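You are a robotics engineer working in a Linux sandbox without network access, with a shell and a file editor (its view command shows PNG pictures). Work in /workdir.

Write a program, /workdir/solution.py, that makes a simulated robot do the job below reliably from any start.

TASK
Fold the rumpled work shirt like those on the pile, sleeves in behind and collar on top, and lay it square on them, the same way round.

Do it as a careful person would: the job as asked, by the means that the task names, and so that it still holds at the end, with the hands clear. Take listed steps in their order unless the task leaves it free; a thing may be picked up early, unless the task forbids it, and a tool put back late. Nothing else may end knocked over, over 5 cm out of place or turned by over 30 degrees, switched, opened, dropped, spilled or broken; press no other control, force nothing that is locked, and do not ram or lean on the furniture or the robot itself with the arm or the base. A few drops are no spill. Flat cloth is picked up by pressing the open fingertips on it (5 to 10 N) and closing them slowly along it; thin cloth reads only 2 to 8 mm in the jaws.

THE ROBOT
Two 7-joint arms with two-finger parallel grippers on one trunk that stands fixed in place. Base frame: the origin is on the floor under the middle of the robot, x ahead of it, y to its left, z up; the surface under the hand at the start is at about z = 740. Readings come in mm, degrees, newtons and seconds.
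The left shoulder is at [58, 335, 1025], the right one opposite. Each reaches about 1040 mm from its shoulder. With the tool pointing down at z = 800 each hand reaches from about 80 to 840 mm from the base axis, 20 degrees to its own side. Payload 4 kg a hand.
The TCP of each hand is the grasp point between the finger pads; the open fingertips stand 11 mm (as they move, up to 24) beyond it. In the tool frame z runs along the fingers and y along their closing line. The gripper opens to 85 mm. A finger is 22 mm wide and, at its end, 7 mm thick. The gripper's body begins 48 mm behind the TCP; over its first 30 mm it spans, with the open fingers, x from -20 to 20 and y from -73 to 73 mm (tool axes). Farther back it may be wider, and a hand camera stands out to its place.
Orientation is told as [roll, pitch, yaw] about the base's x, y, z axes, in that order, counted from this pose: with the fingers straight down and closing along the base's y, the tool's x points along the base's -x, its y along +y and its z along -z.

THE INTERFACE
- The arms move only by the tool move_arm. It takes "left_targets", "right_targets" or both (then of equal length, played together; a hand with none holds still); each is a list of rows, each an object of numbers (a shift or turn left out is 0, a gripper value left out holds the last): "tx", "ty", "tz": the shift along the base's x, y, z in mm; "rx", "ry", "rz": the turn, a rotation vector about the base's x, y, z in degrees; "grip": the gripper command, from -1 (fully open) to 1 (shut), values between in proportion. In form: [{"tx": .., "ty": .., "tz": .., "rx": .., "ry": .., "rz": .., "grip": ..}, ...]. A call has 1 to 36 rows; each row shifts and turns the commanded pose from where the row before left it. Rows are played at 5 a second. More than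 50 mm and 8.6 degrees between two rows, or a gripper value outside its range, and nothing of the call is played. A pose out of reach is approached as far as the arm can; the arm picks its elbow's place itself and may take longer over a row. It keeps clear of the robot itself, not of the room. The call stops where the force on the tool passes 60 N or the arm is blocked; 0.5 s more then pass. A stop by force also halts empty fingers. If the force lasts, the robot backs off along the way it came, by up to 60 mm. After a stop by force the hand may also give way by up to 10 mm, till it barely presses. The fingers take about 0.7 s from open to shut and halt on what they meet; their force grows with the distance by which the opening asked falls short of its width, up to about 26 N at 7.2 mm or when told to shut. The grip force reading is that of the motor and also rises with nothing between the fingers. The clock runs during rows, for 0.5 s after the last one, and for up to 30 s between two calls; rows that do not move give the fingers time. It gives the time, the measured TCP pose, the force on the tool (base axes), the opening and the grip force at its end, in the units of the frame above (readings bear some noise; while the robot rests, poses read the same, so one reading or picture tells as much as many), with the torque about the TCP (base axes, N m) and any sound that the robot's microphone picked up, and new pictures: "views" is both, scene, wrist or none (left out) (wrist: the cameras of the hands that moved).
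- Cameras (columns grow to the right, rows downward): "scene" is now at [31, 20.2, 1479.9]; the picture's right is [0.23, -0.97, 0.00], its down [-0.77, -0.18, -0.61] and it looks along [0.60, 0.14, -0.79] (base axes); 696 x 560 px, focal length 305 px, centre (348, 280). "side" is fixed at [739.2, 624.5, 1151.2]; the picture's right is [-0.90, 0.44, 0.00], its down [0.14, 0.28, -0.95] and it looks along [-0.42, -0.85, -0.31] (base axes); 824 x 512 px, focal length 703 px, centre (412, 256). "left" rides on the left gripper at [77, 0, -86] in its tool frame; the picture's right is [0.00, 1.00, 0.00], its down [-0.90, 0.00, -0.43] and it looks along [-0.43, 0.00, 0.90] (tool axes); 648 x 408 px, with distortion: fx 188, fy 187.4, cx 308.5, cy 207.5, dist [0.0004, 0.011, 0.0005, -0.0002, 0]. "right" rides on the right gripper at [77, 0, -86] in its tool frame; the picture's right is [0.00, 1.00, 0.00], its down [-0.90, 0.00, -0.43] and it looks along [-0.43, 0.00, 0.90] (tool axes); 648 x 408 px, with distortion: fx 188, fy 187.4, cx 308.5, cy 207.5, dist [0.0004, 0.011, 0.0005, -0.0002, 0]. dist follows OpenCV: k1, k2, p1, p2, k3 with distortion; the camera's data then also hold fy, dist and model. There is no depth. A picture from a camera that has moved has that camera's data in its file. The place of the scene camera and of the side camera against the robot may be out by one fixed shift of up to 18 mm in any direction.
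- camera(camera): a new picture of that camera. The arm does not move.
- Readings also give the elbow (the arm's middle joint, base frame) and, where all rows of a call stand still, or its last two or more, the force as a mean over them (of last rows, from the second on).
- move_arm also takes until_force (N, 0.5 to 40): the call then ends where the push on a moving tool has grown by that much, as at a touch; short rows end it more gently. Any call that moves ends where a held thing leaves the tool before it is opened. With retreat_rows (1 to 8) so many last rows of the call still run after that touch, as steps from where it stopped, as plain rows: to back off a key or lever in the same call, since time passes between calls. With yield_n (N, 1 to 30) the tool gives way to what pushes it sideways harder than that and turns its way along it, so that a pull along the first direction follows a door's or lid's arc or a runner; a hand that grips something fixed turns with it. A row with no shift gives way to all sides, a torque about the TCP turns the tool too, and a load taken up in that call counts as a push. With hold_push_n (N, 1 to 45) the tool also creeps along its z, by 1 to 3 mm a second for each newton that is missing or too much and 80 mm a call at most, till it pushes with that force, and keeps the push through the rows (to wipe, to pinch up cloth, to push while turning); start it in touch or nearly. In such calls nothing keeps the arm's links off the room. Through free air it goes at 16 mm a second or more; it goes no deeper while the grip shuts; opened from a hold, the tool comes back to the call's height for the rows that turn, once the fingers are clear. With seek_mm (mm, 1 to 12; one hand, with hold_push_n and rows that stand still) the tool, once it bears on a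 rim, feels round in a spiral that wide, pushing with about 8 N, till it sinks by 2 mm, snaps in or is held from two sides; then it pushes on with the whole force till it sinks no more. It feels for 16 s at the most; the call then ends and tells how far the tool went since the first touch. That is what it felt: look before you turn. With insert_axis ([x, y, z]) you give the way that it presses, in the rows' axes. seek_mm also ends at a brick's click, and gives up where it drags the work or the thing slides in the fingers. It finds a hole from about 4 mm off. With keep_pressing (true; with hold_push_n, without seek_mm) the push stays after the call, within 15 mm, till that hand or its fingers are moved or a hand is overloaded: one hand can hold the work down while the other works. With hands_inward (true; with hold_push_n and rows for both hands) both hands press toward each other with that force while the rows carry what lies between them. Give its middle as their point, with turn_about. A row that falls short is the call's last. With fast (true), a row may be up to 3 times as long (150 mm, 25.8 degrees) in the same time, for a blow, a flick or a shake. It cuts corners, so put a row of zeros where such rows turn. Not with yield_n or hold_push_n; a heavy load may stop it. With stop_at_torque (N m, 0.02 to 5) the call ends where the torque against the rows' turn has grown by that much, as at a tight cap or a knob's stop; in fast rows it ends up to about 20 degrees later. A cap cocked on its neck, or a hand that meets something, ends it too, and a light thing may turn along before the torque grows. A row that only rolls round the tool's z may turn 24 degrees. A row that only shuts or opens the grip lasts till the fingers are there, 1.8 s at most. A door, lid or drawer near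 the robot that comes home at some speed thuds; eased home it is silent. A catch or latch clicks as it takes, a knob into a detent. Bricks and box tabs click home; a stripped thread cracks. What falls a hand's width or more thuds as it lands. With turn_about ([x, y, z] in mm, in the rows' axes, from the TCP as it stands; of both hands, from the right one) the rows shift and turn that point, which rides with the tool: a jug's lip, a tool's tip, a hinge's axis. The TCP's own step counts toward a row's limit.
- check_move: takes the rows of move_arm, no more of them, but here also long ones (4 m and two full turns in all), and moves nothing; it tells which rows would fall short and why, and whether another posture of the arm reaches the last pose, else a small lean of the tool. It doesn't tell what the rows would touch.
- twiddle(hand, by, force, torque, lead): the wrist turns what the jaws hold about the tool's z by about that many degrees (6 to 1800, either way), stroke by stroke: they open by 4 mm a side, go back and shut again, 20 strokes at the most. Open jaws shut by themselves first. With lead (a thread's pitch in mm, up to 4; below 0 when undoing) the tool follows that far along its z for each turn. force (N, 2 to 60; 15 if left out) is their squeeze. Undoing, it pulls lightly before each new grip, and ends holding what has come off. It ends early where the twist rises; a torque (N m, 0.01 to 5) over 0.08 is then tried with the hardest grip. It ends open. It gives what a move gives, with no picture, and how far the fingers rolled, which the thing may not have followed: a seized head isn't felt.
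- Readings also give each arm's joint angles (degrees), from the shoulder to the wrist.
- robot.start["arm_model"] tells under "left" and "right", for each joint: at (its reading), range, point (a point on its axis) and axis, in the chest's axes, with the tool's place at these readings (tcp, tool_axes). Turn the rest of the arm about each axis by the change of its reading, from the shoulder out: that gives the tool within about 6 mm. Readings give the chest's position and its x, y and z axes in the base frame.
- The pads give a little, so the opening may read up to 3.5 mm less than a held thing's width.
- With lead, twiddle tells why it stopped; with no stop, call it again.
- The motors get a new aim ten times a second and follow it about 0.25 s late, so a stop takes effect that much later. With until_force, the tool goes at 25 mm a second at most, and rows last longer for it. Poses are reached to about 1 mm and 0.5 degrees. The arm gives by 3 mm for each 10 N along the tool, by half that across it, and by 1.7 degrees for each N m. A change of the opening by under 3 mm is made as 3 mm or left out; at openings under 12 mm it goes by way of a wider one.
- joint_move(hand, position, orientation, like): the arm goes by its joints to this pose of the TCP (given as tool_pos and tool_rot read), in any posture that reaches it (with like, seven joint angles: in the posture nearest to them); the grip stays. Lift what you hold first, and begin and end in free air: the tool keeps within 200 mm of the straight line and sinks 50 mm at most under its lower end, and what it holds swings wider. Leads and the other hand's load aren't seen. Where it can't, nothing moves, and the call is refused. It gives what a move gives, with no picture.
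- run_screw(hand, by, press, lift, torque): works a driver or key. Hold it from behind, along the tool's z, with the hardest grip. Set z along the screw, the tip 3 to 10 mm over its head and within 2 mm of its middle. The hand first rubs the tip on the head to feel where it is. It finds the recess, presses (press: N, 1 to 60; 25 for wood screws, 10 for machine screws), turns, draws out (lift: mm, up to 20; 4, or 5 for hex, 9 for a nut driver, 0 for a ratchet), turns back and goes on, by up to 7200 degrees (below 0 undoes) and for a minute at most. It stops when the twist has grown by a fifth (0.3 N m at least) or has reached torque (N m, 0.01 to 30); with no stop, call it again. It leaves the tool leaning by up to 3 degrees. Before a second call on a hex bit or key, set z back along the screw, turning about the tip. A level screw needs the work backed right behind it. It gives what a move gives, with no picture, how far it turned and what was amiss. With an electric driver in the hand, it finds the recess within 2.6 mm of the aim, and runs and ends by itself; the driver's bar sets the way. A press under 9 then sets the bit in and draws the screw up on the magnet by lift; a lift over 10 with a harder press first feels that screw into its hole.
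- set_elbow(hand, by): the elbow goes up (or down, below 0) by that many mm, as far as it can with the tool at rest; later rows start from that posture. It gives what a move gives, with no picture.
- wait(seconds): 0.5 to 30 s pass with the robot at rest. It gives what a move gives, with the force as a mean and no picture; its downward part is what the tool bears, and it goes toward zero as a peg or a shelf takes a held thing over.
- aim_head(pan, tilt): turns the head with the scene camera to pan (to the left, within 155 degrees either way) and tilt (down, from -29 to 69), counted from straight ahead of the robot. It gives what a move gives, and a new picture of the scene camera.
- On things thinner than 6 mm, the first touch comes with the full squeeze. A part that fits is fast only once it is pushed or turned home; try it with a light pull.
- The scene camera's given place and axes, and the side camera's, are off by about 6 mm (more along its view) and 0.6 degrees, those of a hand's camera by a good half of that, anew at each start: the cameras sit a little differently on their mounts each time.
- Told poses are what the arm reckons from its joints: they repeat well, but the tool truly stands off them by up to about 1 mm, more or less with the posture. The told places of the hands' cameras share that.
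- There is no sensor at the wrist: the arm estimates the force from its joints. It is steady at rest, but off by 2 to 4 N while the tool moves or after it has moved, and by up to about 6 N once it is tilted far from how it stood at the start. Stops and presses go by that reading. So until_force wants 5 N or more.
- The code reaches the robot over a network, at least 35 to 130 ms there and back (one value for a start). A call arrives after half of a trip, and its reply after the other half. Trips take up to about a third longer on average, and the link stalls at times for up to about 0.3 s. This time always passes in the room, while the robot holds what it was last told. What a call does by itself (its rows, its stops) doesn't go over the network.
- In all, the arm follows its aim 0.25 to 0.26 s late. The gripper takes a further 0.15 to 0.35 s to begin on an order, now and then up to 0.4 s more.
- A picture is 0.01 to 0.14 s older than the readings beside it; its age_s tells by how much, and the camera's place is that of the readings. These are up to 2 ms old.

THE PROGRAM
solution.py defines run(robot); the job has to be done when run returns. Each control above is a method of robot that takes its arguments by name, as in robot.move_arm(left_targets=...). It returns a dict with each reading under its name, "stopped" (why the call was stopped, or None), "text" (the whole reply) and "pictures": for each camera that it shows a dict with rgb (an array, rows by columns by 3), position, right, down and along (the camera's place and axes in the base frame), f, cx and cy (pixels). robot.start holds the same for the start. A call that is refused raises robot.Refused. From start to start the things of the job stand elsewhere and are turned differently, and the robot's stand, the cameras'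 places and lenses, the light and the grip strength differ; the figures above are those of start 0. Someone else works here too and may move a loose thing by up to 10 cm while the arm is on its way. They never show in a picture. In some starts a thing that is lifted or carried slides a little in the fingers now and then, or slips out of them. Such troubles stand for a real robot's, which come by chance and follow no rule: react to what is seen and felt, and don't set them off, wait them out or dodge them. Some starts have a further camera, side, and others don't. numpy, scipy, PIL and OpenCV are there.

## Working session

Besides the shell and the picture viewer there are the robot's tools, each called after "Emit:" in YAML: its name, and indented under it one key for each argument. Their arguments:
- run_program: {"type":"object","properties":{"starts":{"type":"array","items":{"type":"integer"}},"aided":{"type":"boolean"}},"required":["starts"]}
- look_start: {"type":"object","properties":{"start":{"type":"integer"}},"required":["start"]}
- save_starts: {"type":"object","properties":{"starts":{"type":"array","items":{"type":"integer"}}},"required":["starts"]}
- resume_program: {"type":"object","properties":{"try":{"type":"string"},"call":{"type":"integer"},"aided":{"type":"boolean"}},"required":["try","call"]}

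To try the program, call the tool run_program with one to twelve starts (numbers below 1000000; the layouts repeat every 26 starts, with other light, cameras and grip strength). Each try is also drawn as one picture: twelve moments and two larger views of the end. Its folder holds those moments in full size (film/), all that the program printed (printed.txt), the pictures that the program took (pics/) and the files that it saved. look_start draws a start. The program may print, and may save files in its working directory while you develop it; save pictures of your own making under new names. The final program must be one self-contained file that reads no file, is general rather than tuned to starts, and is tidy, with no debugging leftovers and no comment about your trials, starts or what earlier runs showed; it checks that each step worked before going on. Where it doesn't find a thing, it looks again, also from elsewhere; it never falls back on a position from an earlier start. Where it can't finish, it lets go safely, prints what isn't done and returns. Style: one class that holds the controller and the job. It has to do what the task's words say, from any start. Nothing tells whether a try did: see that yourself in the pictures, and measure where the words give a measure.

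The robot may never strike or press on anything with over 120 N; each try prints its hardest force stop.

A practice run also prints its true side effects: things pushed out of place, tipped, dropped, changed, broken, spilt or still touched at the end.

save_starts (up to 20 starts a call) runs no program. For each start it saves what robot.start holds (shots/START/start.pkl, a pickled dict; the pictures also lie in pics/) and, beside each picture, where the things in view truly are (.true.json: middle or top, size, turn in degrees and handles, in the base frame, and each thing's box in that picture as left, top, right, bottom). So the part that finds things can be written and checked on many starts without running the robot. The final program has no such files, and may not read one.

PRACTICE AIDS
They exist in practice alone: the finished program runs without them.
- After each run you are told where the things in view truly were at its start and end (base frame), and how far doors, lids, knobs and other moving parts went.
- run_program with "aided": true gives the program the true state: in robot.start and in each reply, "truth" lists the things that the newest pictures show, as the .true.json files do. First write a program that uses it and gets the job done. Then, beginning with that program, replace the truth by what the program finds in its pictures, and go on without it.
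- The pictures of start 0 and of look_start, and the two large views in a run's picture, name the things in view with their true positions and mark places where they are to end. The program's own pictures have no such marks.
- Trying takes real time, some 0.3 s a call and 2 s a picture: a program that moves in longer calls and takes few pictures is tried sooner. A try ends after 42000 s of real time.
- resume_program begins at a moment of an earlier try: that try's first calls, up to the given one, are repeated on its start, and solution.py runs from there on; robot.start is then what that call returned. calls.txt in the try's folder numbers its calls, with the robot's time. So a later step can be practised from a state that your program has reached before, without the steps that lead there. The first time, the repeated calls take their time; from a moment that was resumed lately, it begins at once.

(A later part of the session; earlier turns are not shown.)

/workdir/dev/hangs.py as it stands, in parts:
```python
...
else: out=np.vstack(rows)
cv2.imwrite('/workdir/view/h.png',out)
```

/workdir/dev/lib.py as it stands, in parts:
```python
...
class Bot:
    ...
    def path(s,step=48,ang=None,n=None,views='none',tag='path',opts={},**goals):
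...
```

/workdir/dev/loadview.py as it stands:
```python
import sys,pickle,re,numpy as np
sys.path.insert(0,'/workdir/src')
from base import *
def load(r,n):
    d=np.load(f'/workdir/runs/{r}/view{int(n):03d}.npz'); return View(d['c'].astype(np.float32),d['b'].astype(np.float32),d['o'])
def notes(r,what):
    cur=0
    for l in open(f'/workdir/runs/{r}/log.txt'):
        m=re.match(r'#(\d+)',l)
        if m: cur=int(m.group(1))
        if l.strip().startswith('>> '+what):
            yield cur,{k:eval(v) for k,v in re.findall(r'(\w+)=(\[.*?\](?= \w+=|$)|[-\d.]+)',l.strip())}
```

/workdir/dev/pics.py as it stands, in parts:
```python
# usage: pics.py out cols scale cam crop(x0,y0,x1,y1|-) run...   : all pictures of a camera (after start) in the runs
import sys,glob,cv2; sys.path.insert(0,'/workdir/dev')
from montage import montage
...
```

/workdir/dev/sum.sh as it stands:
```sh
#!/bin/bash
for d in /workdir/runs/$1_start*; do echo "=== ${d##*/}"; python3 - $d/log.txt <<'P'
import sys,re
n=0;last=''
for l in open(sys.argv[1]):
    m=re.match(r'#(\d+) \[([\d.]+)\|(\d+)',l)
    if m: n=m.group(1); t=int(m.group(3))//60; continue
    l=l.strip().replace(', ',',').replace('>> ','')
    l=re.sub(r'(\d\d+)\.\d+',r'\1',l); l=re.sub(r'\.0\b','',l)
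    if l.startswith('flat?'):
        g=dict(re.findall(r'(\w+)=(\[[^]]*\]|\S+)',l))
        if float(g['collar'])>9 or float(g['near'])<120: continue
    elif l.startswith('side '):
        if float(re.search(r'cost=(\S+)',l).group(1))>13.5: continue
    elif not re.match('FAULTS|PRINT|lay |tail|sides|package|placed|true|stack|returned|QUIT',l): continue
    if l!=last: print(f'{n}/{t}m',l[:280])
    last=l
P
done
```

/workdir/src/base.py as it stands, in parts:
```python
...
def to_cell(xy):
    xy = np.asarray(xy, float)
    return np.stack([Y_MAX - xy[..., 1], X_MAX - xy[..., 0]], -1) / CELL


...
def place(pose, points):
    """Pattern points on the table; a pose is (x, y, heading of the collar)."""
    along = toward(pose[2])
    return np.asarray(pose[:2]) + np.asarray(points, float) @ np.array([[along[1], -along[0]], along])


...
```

```bash
cd /workdir && bash dev/sum.sh 031 | cut -c1-300 | grep -v -E "^[0-9]+/[0-9]+m (side|tail)" | head -230
```

```text
=== 031_start26
49/38m flat? pose=[1012,-74,134] collar=2.8 length=597 skew=5.3 hem=7 near=243 far=-166 up=0 creases=0.012 excess=[119,-219]
56/45m lay held=[[-253,555],[-233,30]] span=550 fold=0 back=[158,164]
61/52m flat? pose=[630,-250,95] collar=1.4 length=655 skew=0.346 hem=5.1 near=235 far=239 up=1 creases=0.001 excess=[147,105]
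68/54m lay held=[[-236,581],[-227,30]] span=562 fold=1 back=[158,164]
74/61m flat? pose=[665,-243,88] collar=1.1 length=668 skew=1.3 hem=1.1 near=243 far=128 up=0 creases=0.002 excess=[-10,-4.9]
92/77m package pose=[667,28,90] edges=[[-137,135],[-136,135],[-134,134],[-131,132],[-131,131],[-130,129],[-130,130]] ends=[[4.7,344],[4.2,346],[-0.7,323],[-3.6,336],[-4,336]] neck=[11,327]
92/77m PRINT The folded shirt measures 264 by 346 mm.
112/82m stack pose=[667,28,90] held=[[97,29],[-76,37]] hang=301
121/100m true corners=[[-144,144],[-129,-173],[137,-156],[136,158]] centre=[0.2,-14] neck=[-12,151] own=[[-56,131],[78,162],[42,73],[-44,56]] top=37
121/100m placed edges=[[-134,140],[-135,135],[-138,139],[-141,140],[-146,144]] ends=[[-175,150],[-177,172],[-179,163],[-178,172],[-176,161]] offset=[2.8,-20] slant=2.8 peeping=20 pleats=0 width=260
121/100m PRINT On the pile it overhangs by 4 mm,and its print is 21 mm out of place.
121/100m PRINT Attempt 1 did not work out: a lower layer sticks out.
130/100m true corners=[[-144,144],[-129,-173],[137,-156],[136,158]] centre=[0.2,-14] neck=[-12,151] own=[[-56,131],[78,162],[42,73],[-44,56]] top=37
156/111m returned pose=[666,-502,-6.3] home=[673,-504,-7.5]
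175/123m flat? pose=[936,-126,113] collar=5.6 length=572 skew=9.4 hem=12 near=178 far=-33 up=0 creases=0.127 excess=[-18,-131]
196/130m flat? pose=[780,-281,90] collar=8.2 length=664 skew=3.6 hem=6.1 near=187 far=117 up=0 creases=0.064 excess=[-24,-10]
214/140m flat? pose=[1054,-115,139] collar=2.8 length=666 skew=2.5 hem=4.6 near=242 far=-204 up=0 creases=0.029 excess=[111,-260]
233/144m lay held=[[-257,565],[-216,6.6]] span=550 fold=0 back=[147,159]
239/150m flat? pose=[728,-228,102] collar=4.4 length=638 skew=0.522 hem=5.7 near=242 far=127 up=1 creases=0.065 excess=[112,17]
246/151m lay held=[[-258,563],[-227,32]] span=562 fold=1 back=[147,159]
253/157m flat? pose=[677,-241,89] collar=1.6 length=657 skew=0.415 hem=1.1 near=238 far=131 up=0 creases=0 excess=[-9.4,-2.9]
270/167m QUIT
=== 031_start30
47/41m flat? pose=[903,-284,132] collar=1.6 length=549 skew=1.8 hem=30 near=221 far=-68 up=0 creases=0 excess=[108,-125]
53/44m lay held=[[-251,559],[-234,2]] span=550 fold=0 back=[158,164]
59/52m flat? pose=[597,-470,89] collar=1.7 length=645 skew=1.3 hem=1.9 near=238 far=221 up=1 creases=0.027 excess=[93,91]
65/56m lay held=[[-253,563],[-228,17]] span=562 fold=1 back=[158,164]
71/63m flat? pose=[603,-484,90] collar=2 length=653 skew=2 hem=0.848 near=236 far=138 up=0 creases=0.003 excess=[6.2,7]
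89/77m package pose=[606,-166,91] edges=[[-132,137],[-135,134],[-138,135],[-138,136],[-137,137],[-138,139],[-137,136]] ends=[[2.2,334],[1.4,353],[-2,328],[0.6,336],[1.8,324]] neck=[-7.8,330]
89/77m PRINT The folded shirt measures 274 by 354 mm.
106/83m stack pose=[606,-166,91] held=[[107,34],[-84,36]] hang=308
115/100m true corners=[[115,167],[-135,144],[-124,-182],[131,-169]] centre=[0,-16] neck=[8.1,164] own=[[-66,100],[104,130],[75,87],[-71,60]] top=41
115/100m placed edges=[[-138,136],[-139,134],[-148,141],[-151,142],[-145,146]] ends=[[-191,158],[-192,178],[-188,167],[-179,184],[-176,168]] offset=[1.2,-1.9] slant=-0.787 peeping=15 pleats=0 width=274
115/100m PRINT On the pile it overhangs by 9 mm,and its print is 2 mm out of place.
121/100m true corners=[[115,167],[-135,144],[-124,-182],[131,-169]] centre=[0,-16] neck=[8.1,164] own=[[-66,100],[104,130],[75,87],[-71,60]] top=41
130/104m true corners=[[118,166],[-133,146],[-124,-180],[131,-169]] centre=[0.4,-15] neck=[10,164] own=[[-64,101],[106,129],[76,87],[-70,60]] top=41
130/104m returned pose=[533,-699,5.4] home=[536,-697,4.5]
132/104m PRINT The shirt lies folded on the pile.
=== 031_start33
50/42m flat? pose=[948,-107,134] collar=2.1 length=638 skew=1.5 hem=4.2 near=234 far=-179 up=0 creases=0.004 excess=[91,-239]
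56/46m lay held=[[-245,555],[-233,37]] span=550 fold=0 back=[158,164]
61/52m flat? pose=[612,-257,94] collar=1.4 length=656 skew=0.667 hem=5 near=234 far=235 up=1 creases=0 excess=[122,101]
67/54m lay held=[[-260,567],[-228,30]] span=562 fold=1 back=[158,164]
73/61m flat? pose=[602,-251,91] collar=1.1 length=668 skew=0.302 hem=0.593 near=242 far=119 up=0 creases=0.003 excess=[-2.9,-10]
91/79m package pose=[587,30,89] edges=[[-133,134],[-135,134],[-135,134],[-137,138],[-139,142],[-143,142],[-146,142]] ends=[[5.1,333],[-0.9,333],[-2.7,319],[1.5,335],[7.6,309]] neck=[-12,320]
91/79m PRINT The folded shirt measures 276 by 338 mm.
108/85m stack pose=[587,30,89] held=[[96,33],[-72,32]] hang=292
116/101m true corners=[[-146,138],[-135,-160],[130,-153],[143,144]] centre=[-2,-10] neck=[-4.5,154] own=[[-37,136],[35,145],[33,69],[-0.5,60]] top=40
116/101m placed edges=[[-145,131],[-143,132],[-145,138],[-147,142],[-147,146]] ends=[[-168,155],[-172,177],[-175,167],[-177,177],[-177,161]] offset=[0.6,-18] slant=-0.075 peeping=4 pleats=0 width=288
116/101m PRINT On the pile it overhangs by 4 mm,and its print is 19 mm out of place.
122/102m true corners=[[-146,138],[-135,-160],[130,-153],[143,144]] centre=[-2,-10] neck=[-4.5,154] own=[[-37,136],[35,145],[33,69],[-0.5,60]] top=40
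131/105m true corners=[[-144,140],[-136,-158],[130,-155],[145,142]] centre=[-1.1,-9.4] neck=[-2.1,153] own=[[-36,137],[37,146],[35,68],[0.7,59]] top=40
131/105m returned pose=[528,-526,-12] home=[537,-529,-14]
133/105m PRINT The shirt lies folded on the pile.
=== 031_start39
46/33m flat? pose=[601,-144,67] collar=7.7 length=582 skew=12 hem=8.3 near=160 far=59 up=0 creases=0.036 excess=[-126,-0.6]
77/59m lay held=[[-250,557],[-225,53]] span=550 fold=0 back=[158,164]
99/86m flat? pose=[895,-114,128] collar=2 length=574 skew=0.705 hem=21 near=241 far=-119 up=0 creases=0 excess=[69,-183]
105/89m lay held=[[-252,556],[-214,1.2]] span=550 fold=0 back=[158,164]
110/97m flat? pose=[603,-246,95] collar=1.8 length=652 skew=2.5 hem=4.5 near=238 far=213 up=1 creases=0.011 excess=[130,84]
115/98m lay held=[[-263,575],[-228,28]] span=562 fold=1 back=[158,164]
121/105m flat? pose=[593,-255,92] collar=1.8 length=655 skew=1.2 hem=0.362 near=234 far=128 up=0 creases=0 excess=[7.1,-0.5]
139/115m package pose=[588,15,90] edges=[[-138,139],[-139,140],[-141,140],[-143,141],[-144,143],[-142,144],[-141,144]] ends=[[-4.1,325],[-4.5,341],[-3.3,322],[4,332],[9.6,319]] neck=[-10,323]
139/115m PRINT The folded shirt measures 284 by 344 mm.
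155/117m stack pose=[588,14,90] held=[[102,38],[-79,29]] hang=299
163/123m true corners=[[-136,151],[-137,-158],[134,-157],[116,163]] centre=[2.4,-6.9] neck=[20,174] own=[[-32,123],[72,122],[62,75],[-53,78]] top=39
163/123m placed edges=[[-150,140],[-150,142],[-149,141],[-147,141],[-143,135]] ends=[[-170,160],[-175,181],[-178,178],[-175,187],[-173,165]] offset=[-3.1,-1.9] slant=-1.8 peeping=4.9 pleats=0 width=286
163/123m PRINT On the pile it overhangs by 8 mm,and its print is 3 mm out of place.
169/123m true corners=[[-136,151],[-137,-158],[134,-157],[116,163]] centre=[2.4,-6.9] neck=[20,174] own=[[-32,123],[72,122],[62,75],[-53,78]] top=39
178/124m true corners=[[-134,150],[-135,-158],[135,-156],[118,162]] centre=[3.7,-7.7] neck=[22,173] own=[[-31,123],[74,122],[63,74],[-52,78]] top=39
178/124m returned pose=[464,-580,-6] home=[471,-580,-6.2]
180/124m PRINT The shirt lies folded on the pile.
=== 031_start41
47/36m flat? pose=[1005,-145,134] collar=3.6 length=642 skew=5.2 hem=6.5 near=234 far=-184 up=0 creases=0.001 excess=[68,-244]
51/39m lay held=[[-247,555],[-235,38]] span=550 fold=0 back=[158,164]
56/47m flat? pose=[629,-302,95] collar=4.5 length=661 skew=2.5 hem=2 near=239 far=223 up=1 creases=0.001 excess=[102,95]
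61/49m lay held=[[-260,578],[-228,17]] span=568 fold=1 back=[158,164]
67/56m flat? pose=[612,-278,90] collar=1 length=668 skew=0.552 hem=0.655 near=237 far=128 up=0 creases=0.001 excess=[-6.2,-3.9]
85/72m package pose=[605,53,89] edges=[[-125,130],[-129,128],[-132,130],[-134,131],[-132,133],[-132,135],[-133,134]] ends=[[-0.2,319],[-1.9,342],[-1.3,324],[1.3,339],[3.6,311]] neck=[-5.4,323]
85/72m PRINT The folded shirt measures 266 by 342 mm.
102/77m stack pose=[604,53,89] held=[[92,34],[-65,31]] hang=297
111/95m true corners=[[138,153],[-126,131],[-121,-166],[118,-167]] centre=[3.7,-15] neck=[11,156] own=[[-16,115],[61,117],[54,68],[-39,67]] top=46
111/95m placed edges=[[-130,130],[-129,136],[-135,140],[-137,140],[-138,141]] ends=[[-180,149],[-183,177],[-178,167],[-179,180],[-171,163]] offset=[13,-11] slant=-0.035 peeping=-134 pleats=0.008 width=268
111/95m PRINT On the pile it overhangs by -1 mm,and its print is 13 mm out of place.
118/96m true corners=[[138,153],[-126,131],[-121,-166],[118,-167]] centre=[3.7,-15] neck=[11,156] own=[[-16,115],[61,117],[54,68],[-39,67]] top=46
128/98m true corners=[[137,153],[-126,130],[-121,-167],[118,-167]] centre=[4,-16] neck=[11,155] own=[[-16,114],[60,117],[53,67],[-39,66]] top=46
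128/98m returned pose=[541,-614,19] home=[544,-612,18]
130/99m PRINT The shirt lies folded on the pile.
=== 031_start42
51/46m lay held=[[-288,500],[-226,12]] span=520 fold=0 back=[158,164]
57/55m flat? pose=[631,23,91] collar=1.4 length=609 skew=2.1 hem=0.158 near=251 far=222 up=0 creases=0.049 excess=[137,88]
63/57m lay held=[[-239,541],[-230,9.6]] span=562 fold=0 back=[158,164]
68/63m flat? pose=[631,14,92] collar=1.8 length=667 skew=0.038 hem=0.931 near=240 far=204 up=1 creases=0 excess=[73,77]
72/65m lay held=[[-256,576],[-228,12]] span=570 fold=1 back=[158,164]
79/74m flat? pose=[583,32,89] collar=1 length=669 skew=1 hem=0.922 near=237 far=131 up=0 creases=0.002 excess=[-2.5,-1.3]
106/95m package pose=[584,91,86] edges=[[-137,136],[-138,136],[-138,138],[-141,141],[-144,142],[-145,145],[-143,143]] ends=[[6.7,339],[5.5,340],[-3.3,324],[-3.5,337],[-1.3,315]] neck=[5,322]
106/95m PRINT The folded shirt measures 283 by 341 mm.
113/103m stack pose=[583,91,85] held=[[99,28],[-75,38]] hang=295
122/112m true corners=[[148,152],[-147,126],[-135,-168],[135,-146]] centre=[0.5,-13] neck=[-12,155] own=[[-47,130],[100,153],[43,56],[-9.1,47]] top=46
122/112m placed edges=[[-144,136],[-148,137],[-154,143],[-159,143],[-157,146]] ends=[[-186,152],[-187,180],[-182,171],[-172,180],[-172,158]] offset=[-12,-19] slant=4.4 peeping=16 pleats=0 width=287
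122/112m PRINT On the pile it overhangs by 17 mm,and its print is 19 mm out of place.
128/112m PRINT The shirt lies folded on the pile.
=== 031_start43
48/42m flat? pose=[962,-113,136] collar=3.6 length=648 skew=2.4 hem=7.2 near=226 far=-180 up=0 creases=0 excess=[71,-243]
52/45m lay held=[[-250,550],[-241,38]] span=550 fold=0 back=[158,164]
57/51m flat? pose=[593,-249,94] collar=1.5 length=646 skew=1.4 hem=5.4 near=232 far=243 up=1 creases=0 excess=[127,109]
62/52m lay held=[[-251,557],[-227,31]] span=562 fold=1 back=[158,164]
68/60m flat? pose=[588,-246,90] collar=0.982 length=666 skew=0.371 hem=0.81 near=234 far=134 up=0 creases=0 excess=[-2.2,6.4]
88/77m package pose=[592,20,89] edges=[[-128,133],[-130,129],[-132,129],[-134,131],[-134,133],[-134,137],[-134,135]] ends=[[-0.2,323],[-2.1,341],[-2,328],[2.1,340],[4.2,318]] neck=[-3,326]
88/77m PRINT The folded shirt measures 266 by 342 mm.
105/83m stack pose=[592,20,89] held=[[94,37],[-68,32]] hang=296
114/101m true corners=[[153,151],[-100,162],[-118,-167],[123,-177]] centre=[8.7,-14] neck=[22,168] own=[[-28,110],[85,94],[54,82],[11,64]] top=40
114/101m placed edges=[[-132,132],[-129,139],[-132,143],[-135,148],[-135,152]] ends=[[-175,154],[-180,175],[-180,171],[-183,181],[-181,166]] offset=[15,-11] slant=-3.2 peeping=2 pleats=0 width=270
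114/101m PRINT On the pile it overhangs by 9 mm,and its print is 15 mm out of place.
121/102m true corners=[[153,151],[-100,162],[-118,-167],[123,-177]] centre=[8.7,-14] neck=[22,168] own=[[-28,110],[85,94],[54,82],[11,64]] top=40
131/104m true corners=[[152,152],[-100,161],[-117,-168],[125,-177]] centre=[9.2,-14] neck=[21,168] own=[[-29,109],[86,94],[54,81],[10,63]] top=40
131/104m returned pose=[485,-576,22] home=[490,-575,21]
133/104m PRINT The shirt lies folded on the pile.
=== 031_start45
45/39m flat? pose=[1019,-266,135] collar=3 length=643 skew=3.3 hem=9.1 near=229 far=-178 up=0 creases=0.02 excess=[61,-242]
50/43m lay held=[[-250,556],[-240,50]] span=550 fold=0 back=[158,164]
55/50m flat? pose=[594,-393,93] collar=1.2 length=648 skew=2.2 hem=2.6 near=233 far=240 up=1 creases=0.001 excess=[115,108]
61/51m lay held=[[-254,561],[-228,19]] span=562 fold=1 back=[158,164]
68/63m flat? pose=[614,-382,90] collar=2 length=649 skew=3.3 hem=0.094 near=243 far=128 up=0 creases=0.024 excess=[3.1,-1.1]
86/78m package pose=[612,-75,90] edges=[[-140,141],[-142,144],[-143,142],[-143,142],[-145,144],[-145,146],[-141,146]] ends=[[3.9,337],[1.7,361],[-2.7,339],[1,349],[0.9,326]] neck=[-3,338]
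86/78m PRINT The folded shirt measures 286 by 362 mm.
103/83m stack pose=[612,-75,90] held=[[103,33],[-80,35]] hang=316
112/100m true corners=[[142,165],[-140,144],[-132,-177],[139,-172]] centre=[3.8,-17] neck=[2,171] own=[[-46,87],[81,92],[83,76],[-73,83]] top=39
112/100m placed edges=[[-139,147],[-139,147],[-148,148],[-150,148],[-148,143]] ends=[[-195,159],[-195,184],[-189,177],[-181,193],[-177,178]] offset=[-5.2,2.8] slant=1.9 peeping=11 pleats=0 width=288
112/100m PRINT On the pile it overhangs by 10 mm,and its print is 5 mm out of place.
119/100m true corners=[[142,165],[-140,144],[-132,-177],[139,-172]] centre=[3.8,-17] neck=[2,171] own=[[-46,87],[81,92],[83,76],[-73,83]] top=39
129/103m true corners=[[145,165],[-138,145],[-133,-175],[139,-172]] centre=[4.4,-17] neck=[4,172] own=[[-43,88],[83,92],[85,76],[-71,84]] top=39
129/103m returned pose=[486,-620,1.5] home=[492,-622,0.8]
131/103m PRINT The shirt lies folded on the pile.
=== 031_start49
48/39m flat? pose=[988,-124,134] collar=2.9 length=610 skew=3.4 hem=2.6 near=237 far=-160 up=0 creases=0.008 excess=[105,-210]
54/43m lay held=[[-245,554],[-240,38]] span=550 fold=0 back=[158,164]
59/50m flat? pose=[617,-300,95] collar=4 length=660 skew=0.962 hem=4.5 near=238 far=231 up=1 creases=0.001 excess=[113,98]
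64/53m lay held=[[-261,577],[-228,28]] span=562 fold=1 back=[158,164]
70/61m flat? pose=[633,-280,91] collar=0.826 length=665 skew=1.9 hem=0.034 near=247 far=125 up=0 creases=0 excess=[-3.4,-7]
90/75m package pose=[619,45,91] edges=[[-132,135],[-133,134],[-134,131],[-135,132],[-135,135],[-136,136],[-137,139]] ends=[[0.7,328],[-0.3,348],[-0,332],[-1.8,348],[-0.6,325]] neck=[-3.8,331]
90/75m PRINT The folded shirt measures 270 by 349 mm.
107/80m stack pose=[619,45,91] held=[[95,31],[-71,32]] hang=303
115/96m true corners=[[150,154],[-127,155],[-122,-172],[130,-160]] centre=[4.4,-9] neck=[9.7,170] own=[[-41,119],[77,147],[65,91],[-17,75]] top=39
115/96m placed edges=[[-140,135],[-138,138],[-141,144],[-141,151],[-139,153]] ends=[[-178,162],[-178,183],[-177,171],[-176,187],[-176,169]] offset=[13,-7.5] slant=-3.4 peeping=2.1 pleats=0 width=276
115/96m PRINT On the pile it overhangs by 11 mm,and its print is 14 mm out of place.
121/96m true corners=[[150,154],[-127,155],[-122,-172],[130,-160]] centre=[4.4,-9] neck=[9.7,170] own=[[-41,119],[77,147],[65,91],[-17,75]] top=39
131/100m true corners=[[149,155],[-129,154],[-119,-174],[132,-159]] centre=[4.7,-8.8] neck=[7.7,169] own=[[-43,118],[76,148],[65,91],[-18,75]] top=39
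131/100m returned pose=[585,-599,9.1] home=[587,-599,8]
133/100m PRINT The shirt lies folded on the pile.
=== 031_start50
37/3m PRINT Attempt 1 did not work out: the controller broke the call off; the robot may have moved.
=== 031_start66
47/40m flat? pose=[1069,-137,135] collar=3.8 length=652 skew=1.3 hem=7 near=222 far=-179 up=0 creases=0 excess=[73,-234]
54/44m lay held=[[-247,554],[-252,44]] span=550 fold=0 back=[158,164]
59/52m flat? pose=[695,-268,96] collar=3 length=653 skew=0.637 hem=4.1 near=231 far=234 up=1 creases=0.001 excess=[116,100]
66/54m lay held=[[-244,583],[-228,26]] span=563 fold=1 back=[158,164]
72/61m flat? pose=[713,-243,89] collar=1.1 length=666 skew=0.357 hem=1.5 near=242 far=127 up=0 creases=0.009 excess=[-8.3,-3.5]
91/78m package pose=[717,20,91] edges=[[-140,137],[-137,138],[-136,139],[-138,138],[-139,137],[-136,137],[-135,139]] ends=[[7.9,322],[3,345],[-2.7,327],[-2.3,337],[0.8,321]] neck=[3.5,326]
91/78m PRINT The folded shirt measures 276 by 345 mm.
111/83m stack pose=[717,20,91] held=[[101,31],[-80,35]] hang=300
120/100m true corners=[[143,154],[-154,129],[-126,-177],[144,-156]] centre=[1.1,-9.4] neck=[-6.6,166] own=[[-75,119],[93,157],[64,76],[-51,70]] top=48
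120/100m placed edges=[[-132,145],[-142,142],[-148,146],[-154,147],[-152,143]] ends=[[-182,155],[-183,172],[-174,166],[-175,177],[-173,163]] offset=[0.4,-16] slant=3 peeping=18 pleats=0 width=274
120/100m PRINT On the pile it overhangs by 12 mm,and its print is 17 mm out of place.
127/100m true corners=[[143,154],[-154,129],[-126,-177],[144,-156]] centre=[1.1,-9.4] neck=[-6.6,166] own=[[-75,119],[93,157],[64,76],[-51,70]] top=48
137/104m true corners=[[142,154],[-155,125],[-126,-178],[145,-155]] centre=[1.4,-9.4] neck=[-7.5,164] own=[[-77,119],[92,158],[64,77],[-51,69]] top=48
137/104m returned pose=[677,-496,9.7] home=[679,-495,8.9]
139/104m PRINT The shirt lies folded on the pile.
=== 031_start83
64/54m lay held=[[-283,489],[-230,15]] span=520 fold=0 back=[158,164]
70/61m flat? pose=[643,46,91] collar=1.5 length=618 skew=0.449 hem=1.4 near=238 far=223 up=0 creases=0.028 excess=[115,94]
75/61m PRINT Spreading the shirt again: the arms were stopped (stopped in row 4 (right hand): the force on the tool passed its limit at 60 N (the readings are from after the stop); the commanded pose is now the measured one).
84/62m flat? pose=[647,44,91] collar=1.4 length=620 skew=0.974 hem=1.1 near=242 far=219 up=0 creases=0.029 excess=[113,88]
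90/64m lay held=[[-246,545],[-229,5.6]] span=562 fold=0 back=[158,164]
95/70m flat? pose=[640,50,91] collar=1.9 length=660 skew=0.112 hem=1.6 near=238 far=202 up=1 creases=0.012 excess=[70,69]
99/72m lay held=[[-261,570],[-227,15]] span=562 fold=1 back=[158,164]
106/82m flat? pose=[607,55,91] collar=1.2 length=659 skew=0.743 hem=3.3 near=232 far=111 up=0 creases=0.035 excess=[-8.9,-15]
124/101m package pose=[604,113,89] edges=[[-132,133],[-134,133],[-137,135],[-139,138],[-141,142],[-144,145],[-146,145]] ends=[[6.9,325],[3.3,349],[-4,336],[-1.3,346],[-2.9,327]] neck=[9.7,333]
124/101m PRINT The folded shirt measures 278 by 349 mm.
132/105m stack pose=[603,113,89] held=[[95,32],[-69,35]] hang=304
141/113m true corners=[[-135,155],[-136,-173],[126,-154],[127,156]] centre=[-7.8,-10] neck=[-25,177] own=[[-47,94],[60,127],[42,68],[-31,83]] top=38
141/113m placed edges=[[-142,131],[-146,130],[-155,133],[-160,136],[-159,133]] ends=[[-184,178],[-185,181],[-184,184],[-182,177],[-182,164]] offset=[-19,-10] slant=3.5 peeping=-2.9 pleats=0 width=292
141/113m PRINT On the pile it overhangs by 20 mm,and its print is 19 mm out of place.
147/114m PRINT The shirt lies folded on the pile.
```

```bash
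cd /workdir && cat runs/031_start50/printed.txt | tail -20; tail -12 runs/031_start50/log.txt | cut -c1-260; echo; grep -n -B6 -A8 "force on the tool" runs/031_start83/log.txt | cut -c1-260 | head -50; nproc; free -g
```

```text
   >> pile pose=[635.7, -552.2, 13.1] true=[[633.0, -549.0, 769.0, 13.0], [638.0, -551.0, 749.0, 11.0]]
#46 [113.9|1554] scan<survey(5) L[518, 218, 1075] w85.1 t0 F0 j3,7:-6,-15 R[518, -204, 1075] w85.1 t0 F2 j3,7:10,-11 
#47 [116.0|1562] scan<survey(3) L[733, 218, 1077] w85.1 t18 F1 j3,7:-3,-12 R[732, -200, 1076] w85.1 t18 F1 j3,7:11,-9 
   >> watch off=[2.2, 2.7, 0.5] cost=4.3
     T [[638, 10, 834], [510, 9, 796], [661, -60, 741], [548, 62, 741]] neck [677, -14, 746] 0.13 842.0
   >> flat? pose=[620.4, -139.1, 30.9] collar=15.0 length=622.2 skew=0.513 hem=2.3 near=-0.0 far=-13.9 up=0.0 creases=0.027 excess=[-139.0, -155.2]
   >> side sign=1.0 pose=[852.1, -451.4, 141.0] cost=43.0 expected=0.0 up=0.0
   >> side sign=-1.0 pose=[838.3, -457.3, 89.6] cost=42.2 expected=0.0 up=0.0
   >> hem pose=[602.4, -143.5, 30.4] cost=30.5 sleeve=[-223.5, 191.1]
#48 [119.9|1572] park<lay_by_diagonal(6) L[733, 218, 1076] w85.1 t18 F0 j3,7:-3,-12 R[442, -423, 1073] w85.1 t0 F1 j3,7:11,16 
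#49 [122.0|1578] approach<pinch(1) L[734, 218, 1075] w56.4 t13 F2 j3,7:-5,-5 R[442, -423, 1073] w85.1 t0 F2 j3,7:11,16 
#50 [123.5|1582] approach<pinch(3) L[641, 142, 910] w56.4 t8 F1 j3,7:-8,-11 R[442, -423, 1073] w85.1 t0 F1 j3,7:11,16 

94-     T [[862, 63, 771], [404, 34, 749], [280, 515, 754], [881, 622, 761]] neck [625, 669, 742] 0.89 772.0
95-   >> flat? pose=[643.7, 46.2, 91.5] collar=1.5 length=618.6 skew=0.449 hem=1.4 near=238.9 far=223.4 up=0.0 creases=0.028 excess=[115.1, 94.0]
96-#71 [178.4|3680] approach<pinch(2) L[366, 616, 1075] w44.4 t0 F1 j3,7:8,10 R[366, 196, 1076] w44.4 t1 F0 j3,7:38,-90 
97-#72 [179.6|3683] raise_elbows<approach(0) L[366, 616, 1075] w44.4 t0 F1 j3,7:8,10 R[366, 196, 1075] w44.4 t1 F1 j3,7:30,-92  right hand out of reach, approached as far as the arm can: row 1
98-#73 [182.1|3689] approach<pinch(4) L[389, 585, 846] w44.4 t0 F0 j3,7:6,8 R[413, 45, 846] w44.4 t0 F1 j3,7:27,-70 
99-#74 [183.3|3691] raise_elbows<approach(0) L[390, 585, 846] w44.4 t0 F0 j3,7:6,8 R[414, 44, 846] w44.4 t0 F0 j3,7:18,-75  right hand out of reach, approached as far as the arm can: row 1
100:#75 [184.4|3701] pinch<take(6) L[390, 586, 764] w44.4 t0 F0 j3,7:6,8 R[415, 46, 767] w44.4 t0 F0 j3,7:16,-73 stopped in row 4 (right hand): the force on the tool passed its limit at 60 N (the readings are from after the stop); the commanded pose is now the
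101:PRINT Spreading the shirt again: the arms were stopped (stopped in row 4 (right hand): the force on the tool passed its limit at 60 N (the readings are from after the stop); the commanded pose is now the measured one).
102-#76 [185.6|3703] let_go<spread(1) L[390, 586, 765] w50.3 t0 F0 j3,7:6,8 R[415, 46, 768] w44.4 t0 F0 j3,7:16,-73 
103-#77 [187.5|3711] let_go<spread(1) L[390, 586, 765] w50.3 t0 F0 j3,7:6,8 R[415, 46, 767] w50.3 t0 F1 j3,7:16,-73 
104-#78 [188.6|3717] let_go<spread(3) L[366, 568, 965] w50.3 t0 F0 j3,7:8,5 R[415, 46, 767] w50.3 t0 F1 j3,7:16,-73 
105-#79 [189.8|3720] let_go<spread(3) L[366, 568, 965] w50.3 t0 F1 j3,7:8,5 R[395, 23, 967] w50.3 t0 F1 j3,7:19,-78 
106-#80 [194.3|3728] home_arm<home(0) L[366, 568, 965] w50.3 t0 F1 j3,7:8,5 R[480, -290, 1078] w50.3 t0 F1 j3,7:8,-3 
107-#81 [196.6|3732] home_arm<home(0) L[480, 289, 1078] w50.3 t0 F0 j3,7:-1,-6 R[480, -290, 1078] w50.3 t0 F2 j3,7:8,-3 
108-#82 [199.5|3738] scan<survey(5) L[366, 616, 1075] w85.1 t0 F1 j3,7:14,47 R[366, 195, 1076] w85.1 t1 F0 j3,7:-3,-60 
109-#83 [201.9|3744] scan<survey(3) L[643, 617, 1076] w85.1 t8 F1 j3,7:13,29 R[644, 196, 1073] w85.1 t29 F1 j3,7:-2,-42 
2
               total        used        free      shared  buff/cache   available
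Mem:               3           0           2           0           1           3
Swap:              0           0           0
```

```bash
cd /workdir && cat > dev/tops2.py <<'E'
# tops2.py RUN... : top views of the placed shirt in the pile's frame, from the saved maps
import sys; sys.path.insert(0,'/workdir/dev')
from loadview import *
ims=[]
for r in sys.argv[1:]:
  for n,k in notes(r,'placed'):
    pose=[x for x in notes(r,'pile pose') if x[0]<=n][-1][1]['pose']
    B,A=np.meshgrid(np.arange(215,-215,-1.),np.arange(-185,185,1.),indexing='ij'); xy=place(np.array(pose),np.dstack([A,B]).reshape(-1,2)).reshape(A.shape+(2,))
    v=load(r,n); o=cv2.remap(v.colours,to_cell(xy).astype(np.float32),None,cv2.INTER_CUBIC)[...,::-1]
    o=np.clip(o*150/np.median(o[100:300,100:270,0]),0,255).astype(np.uint8).copy()
    for c in(143,-143): o[::4,int(185+c)]=(0,255,255)
    for c in(186,-186): o[int(215+c),::4]=(0,255,255)
    cv2.putText(o,f'{r} {n}',(4,14),0,.5,(0,0,255),1); ims.append(o)
while len(ims)%4: ims.append(ims[0]*0)
cv2.imwrite('/workdir/view/h.png',np.vstack([np.hstack(ims[i:i+4]) for i in range(0,len(ims),4)]))
E
python dev/tops2.py $(cd runs; ls -d 031_*)
```

```text
(no output)
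```

View /workdir/view/h.png

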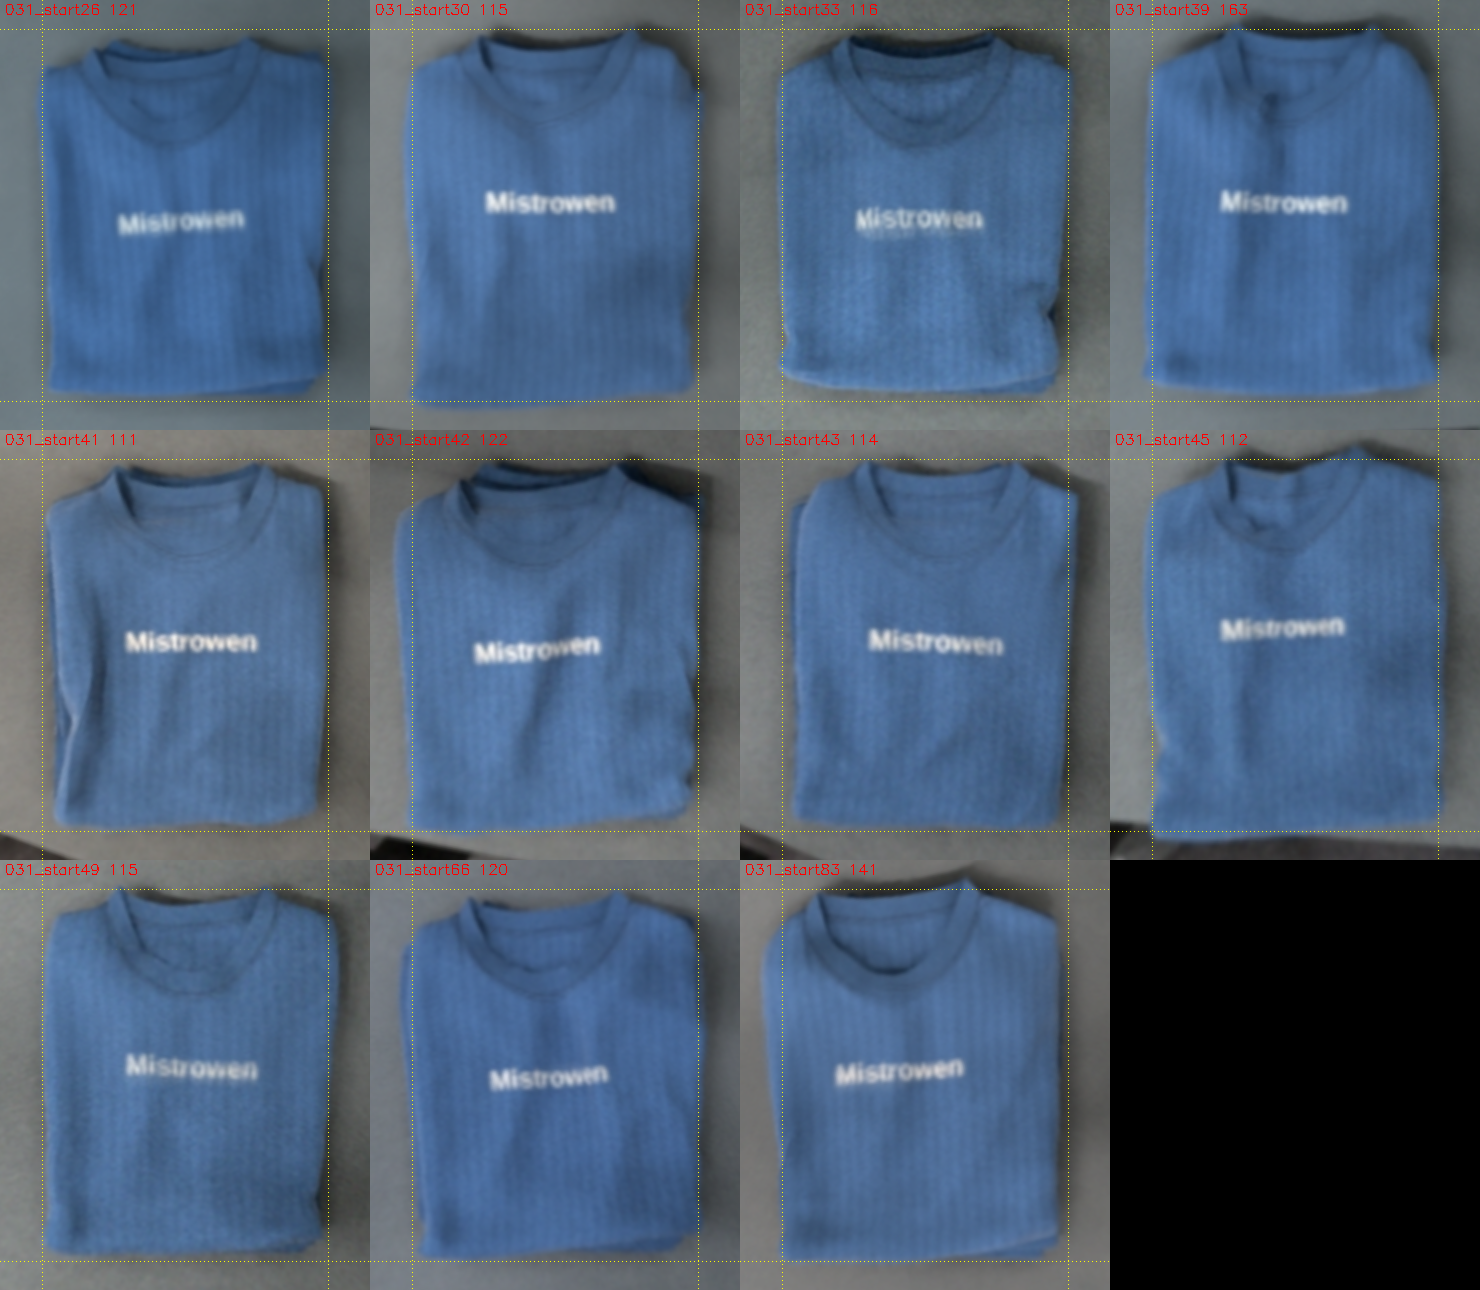

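```bash
cd /workdir && f=$(ls shots/*/pics/*scene.true.json 2>/dev/null | head -1); echo $f; python - <<E
import json
d=json.load(open("$f"))
for t in (d if isinstance(d,list) else d.get('things',d)):
    if 'shirt' in t['name']: print(t)
E
cat dev/stk.py; python dev/stk.py $(cd runs; ls -d 031_*) 2>&1 | tail -40; ls runs/031_start33; ls view | head -20
```

```text
shots/0/pics/000_scene.true.json
{'name': 'rumpled work shirt', 'centre': [594.0, 103.0, 785.0], 'corners': [[677.0, 164.0, 831.0], [516.0, 180.0, 741.0], [456.0, 24.0, 742.0], [670.0, -22.0, 741.0]], 'top_z': 873.0, 'own_corners': [[593.0, 115.0, 795.0], [513.0, 74.0, 741.0], [569.0, 113.0, 741.0], [622.0, -19.0, 741.0]], 'lies_open': 0.13, 'neck': [598.0, 65.0, 744.0], 'box': [330, 242, 410, 328]}
# stk.py RUN... : half folded, strip, package, scene pictures of the stack carry, placed
import sys; sys.path.insert(0,'/workdir/dev')
from folds import *
rows=[]
def tv(r,n,pose,a0,a1,w=200):
    A,B=np.meshgrid(np.arange(w,-w,-1.3),np.arange(a1,a0,-1.3),indexing='ij'); xy=place(np.array(pose),np.dstack([A,B]).reshape(-1,2)).reshape(A.shape+(2,))
    o=top(r,n,xy)
    for c in(143,0,-143): o[int((w-c)/1.3),::4]=(0,255,255)
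    return o
for a in sys.argv[1:]:
    r,_,i=a.partition('/'); i=int(i or -1); sc=scenes(r); S=sorted(glob.glob(f'/workdir/runs/{r}/pics/*_scene.png'))[1:]
    n,k=list(notes(r,'stack'))[i]; ns,ks=[x for x in notes(r,'sides') if x[0]<n][-1]; npk,kp=[x for x in notes(r,'package') if x[0]<n][-1]
    ims=[tv(r,ns,ks['pose'],-20,680),tv(r,npk,kp['pose'],-20,380)]
    tips={int(m.group(1)):(np.array(eval(m.group(2)))+eval(m.group(3)))/2 for m in (re.match(r'#(\d+).*L\[(.*?)\].*R\[(.*?)\]',l) for l in open(f'/workdir/runs/{r}/log.txt')) if m}
    for c in [x for x in sc if x>n and sc[x][1]=='stack'][:2]:
        f=S[sc[c][0]]; j=json.load(open(f[:-4]+'.json')); pic={q:np.array(j[q],float) for q in('position','right','down','along')}; pic.update(f=j['f'],cx=j['cx'],cy=j['cy'])
        u,v,_=project(pic,(tips[c]-[0,0,130])[None]); im=cv2.getRectSubPix(cv2.imread(f),(190,190),(float(u[0]),float(v[0]))); ims.append(cv2.resize(np.clip(im*1.4,0,255).astype(np.uint8),(308,308),interpolation=cv2.INTER_CUBIC))
    pl=[x for x in notes(r,'placed') if x[0]>n]
    if pl: pose=[x for x in notes(r,'pile pose') if x[0]<=pl[0][0]][-1][1]['pose']; ims.append(tv(r,pl[0][0],pose,-215,215))
    cv2.putText(ims[0],a,(4,14),0,.5,(0,255,255),1); rows.append(np.hstack([i[:307] for i in ims]))
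W=max(x.shape[1] for x in rows); cv2.imwrite('/workdir/view/h.png',np.vstack([np.pad(x,((0,3),(0,W-x.shape[1]),(0,0))) for x in rows]))
Traceback (most recent call last):
  File "/workdir/dev/stk.py", line 16, in <module>
    f=S[sc[c][0]]; j=json.load(open(f[:-4]+'.json')); pic={q:np.array(j[q],float) for q in('position','right','down','along')}; pic.update(f=j['f'],cx=j['cx'],cy=j['cy'])
      ~^^^^^^^^^^
IndexError: list index out of range
calls.txt
film.png
log.txt
printed.txt
solution.py
state017.pkl
state032.pkl
state050.pkl
state061.pkl
state073.pkl
state082.pkl
state091.pkl
state116.pkl
state122.pkl
state131.pkl
view017.npz
view032.npz
view050.npz
view061.npz
view073.npz
view082.npz
view091.npz
view116.npz
view122.npz
view131.npz
a.png
b.png
c.png
f.png
first.png
g.png
h.png
h2.png
h44.png
h72.png
h90.png
later.png
s.png
s60.png
st.png
z.png
z2.png
```

View /workdir/runs/031_start33/film.png

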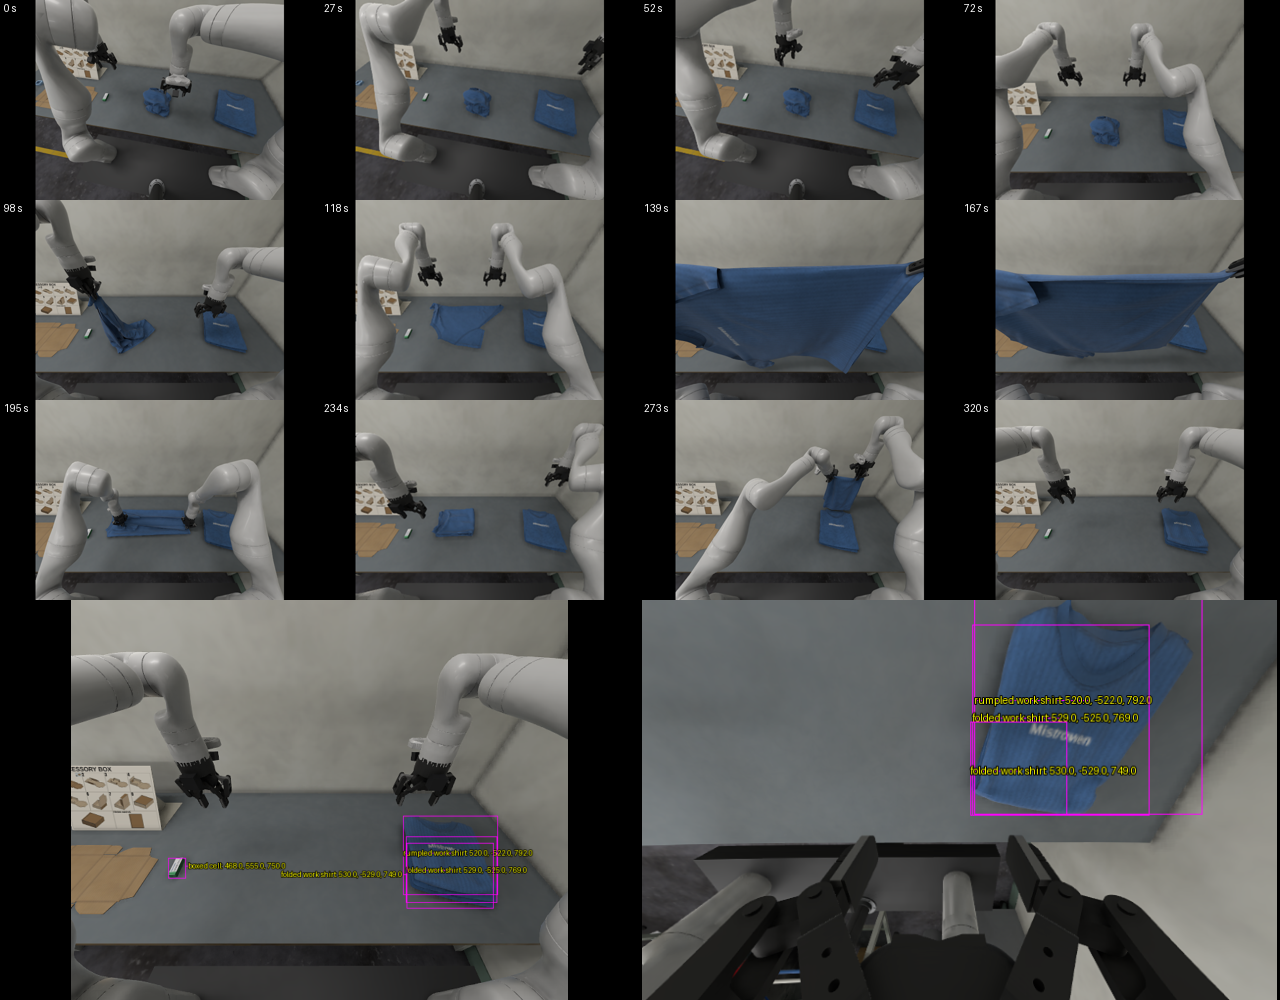

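```bash
cd /workdir && python - <<'E'
import sys; sys.path.insert(0,'/workdir/dev')
from loadview import *
import glob,os
print('run  pkglen | true fold corners, neck | neck-fold  width(shoulder) width(fold) | centre')
for d in sorted(glob.glob('runs/029_*')+glob.glob('runs/030_*')+glob.glob('runs/031_*')):
    r=os.path.basename(d)
    pl=list(notes(r,'placed'))
    tr=list(notes(r,'true'))
    for n,k in pl:
        t=[x for x in tr if x[0]==n]
        if not t: continue
        t=t[0][1]; c=np.array(t['corners']); lo=c[c[:,1]<0]; hi=c[c[:,1]>0]
        pk=[x for x in notes(r,'package') if x[0]<n][-1][1]
        L=max(e[1] for e in pk['ends'])
        print(f"{r:14s} L={L:.0f} pkneck={pk['neck'][1]:.0f} fold={lo[:,1].round()} neck={np.round(t['neck'])} neck-fold={t['neck'][1]-lo[:,1].mean():.0f} wS={np.ptp(hi[:,0]):.0f} wF={np.ptp(lo[:,0]):.0f} sh={hi[:,1].round()} off={np.round(k.get('offset',[0,0]))}")
E
```

```text
run  pkglen | true fold corners, neck | neck-fold  width(shoulder) width(fold) | centre
029_start124   L=357 pkneck=335 fold=[-171. -168.] neck=[-12. 176.] neck-fold=345 wS=266 wF=293 sh=[153. 157.] off=[0 0]
029_start28    L=352 pkneck=337 fold=[-161. -156.] neck=[-12. 170.] neck-fold=328 wS=259 wF=267 sh=[169. 161.] off=[0 0]
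029_start35    L=340 pkneck=325 fold=[-168. -158.] neck=[ 16. 168.] neck-fold=331 wS=310 wF=258 sh=[132. 154.] off=[0 0]
029_start70    L=356 pkneck=338 fold=[-168. -176.] neck=[  9. 163.] neck-fold=334 wS=268 wF=285 sh=[149. 151.] off=[0 0]
029_start77    L=352 pkneck=333 fold=[-159. -172.] neck=[ 14. 178.] neck-fold=343 wS=257 wF=254 sh=[160. 169.] off=[0 0]
030_start110   L=356 pkneck=335 fold=[-168. -165.] neck=[  3. 164.] neck-fold=330 wS=292 wF=289 sh=[161. 147.] off=[4. 8.]
030_start125   L=352 pkneck=330 fold=[-174. -156.] neck=[ -5. 160.] neck-fold=324 wS=269 wF=268 sh=[163. 142.] off=[7. 6.]
030_start142   L=344 pkneck=332 fold=[-162. -169.] neck=[ 29. 174.] neck-fold=339 wS=279 wF=268 sh=[157. 167.] off=[12. 15.]
030_start55    L=336 pkneck=324 fold=[-164. -160.] neck=[ -8. 168.] neck-fold=330 wS=265 wF=258 sh=[137. 152.] off=[  4. -14.]
030_start62    L=365 pkneck=346 fold=[-151. -180.] neck=[ 14. 174.] neck-fold=340 wS=275 wF=274 sh=[148. 156.] off=[0. 1.]
031_start26    L=346 pkneck=327 fold=[-174. -157.] neck=[-12. 152.] neck-fold=317 wS=281 wF=266 sh=[144. 158.] off=[  3. -21.]
031_start30    L=354 pkneck=330 fold=[-182. -169.] neck=[  8. 164.] neck-fold=340 wS=251 wF=256 sh=[167. 145.] off=[ 1. -2.]
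031_start33    L=336 pkneck=320 fold=[-161. -154.] neck=[ -4. 154.] neck-fold=311 wS=289 wF=267 sh=[139. 144.] off=[  1. -19.]
031_start39    L=342 pkneck=323 fold=[-158. -157.] neck=[ 21. 174.] neck-fold=332 wS=253 wF=272 sh=[151. 163.] off=[-3. -2.]
031_start41    L=342 pkneck=323 fold=[-166. -168.] neck=[ 12. 156.] neck-fold=323 wS=264 wF=240 sh=[154. 132.] off=[ 13. -11.]
031_start42    L=341 pkneck=323 fold=[-168. -147.] neck=[-13. 155.] neck-fold=313 wS=296 wF=271 sh=[152. 126.] off=[-13. -19.]
031_start43    L=342 pkneck=326 fold=[-167. -178.] neck=[ 22. 168.] neck-fold=341 wS=253 wF=242 sh=[152. 163.] off=[ 15. -11.]
031_start45    L=362 pkneck=339 fold=[-177. -172.] neck=[  2. 171.] neck-fold=346 wS=283 wF=272 sh=[165. 144.] off=[-5.  3.]
031_start49    L=348 pkneck=331 fold=[-173. -161.] neck=[ 10. 170.] neck-fold=337 wS=278 wF=253 sh=[154. 155.] off=[14. -8.]
031_start66    L=345 pkneck=326 fold=[-178. -156.] neck=[ -7. 166.] neck-fold=333 wS=298 wF=271 sh=[155. 130.] off=[  0. -17.]
031_start83    L=349 pkneck=334 fold=[-173. -154.] neck=[-26. 177.] neck-fold=341 wS=264 wF=262 sh=[156. 157.] off=[-19. -11.]
```

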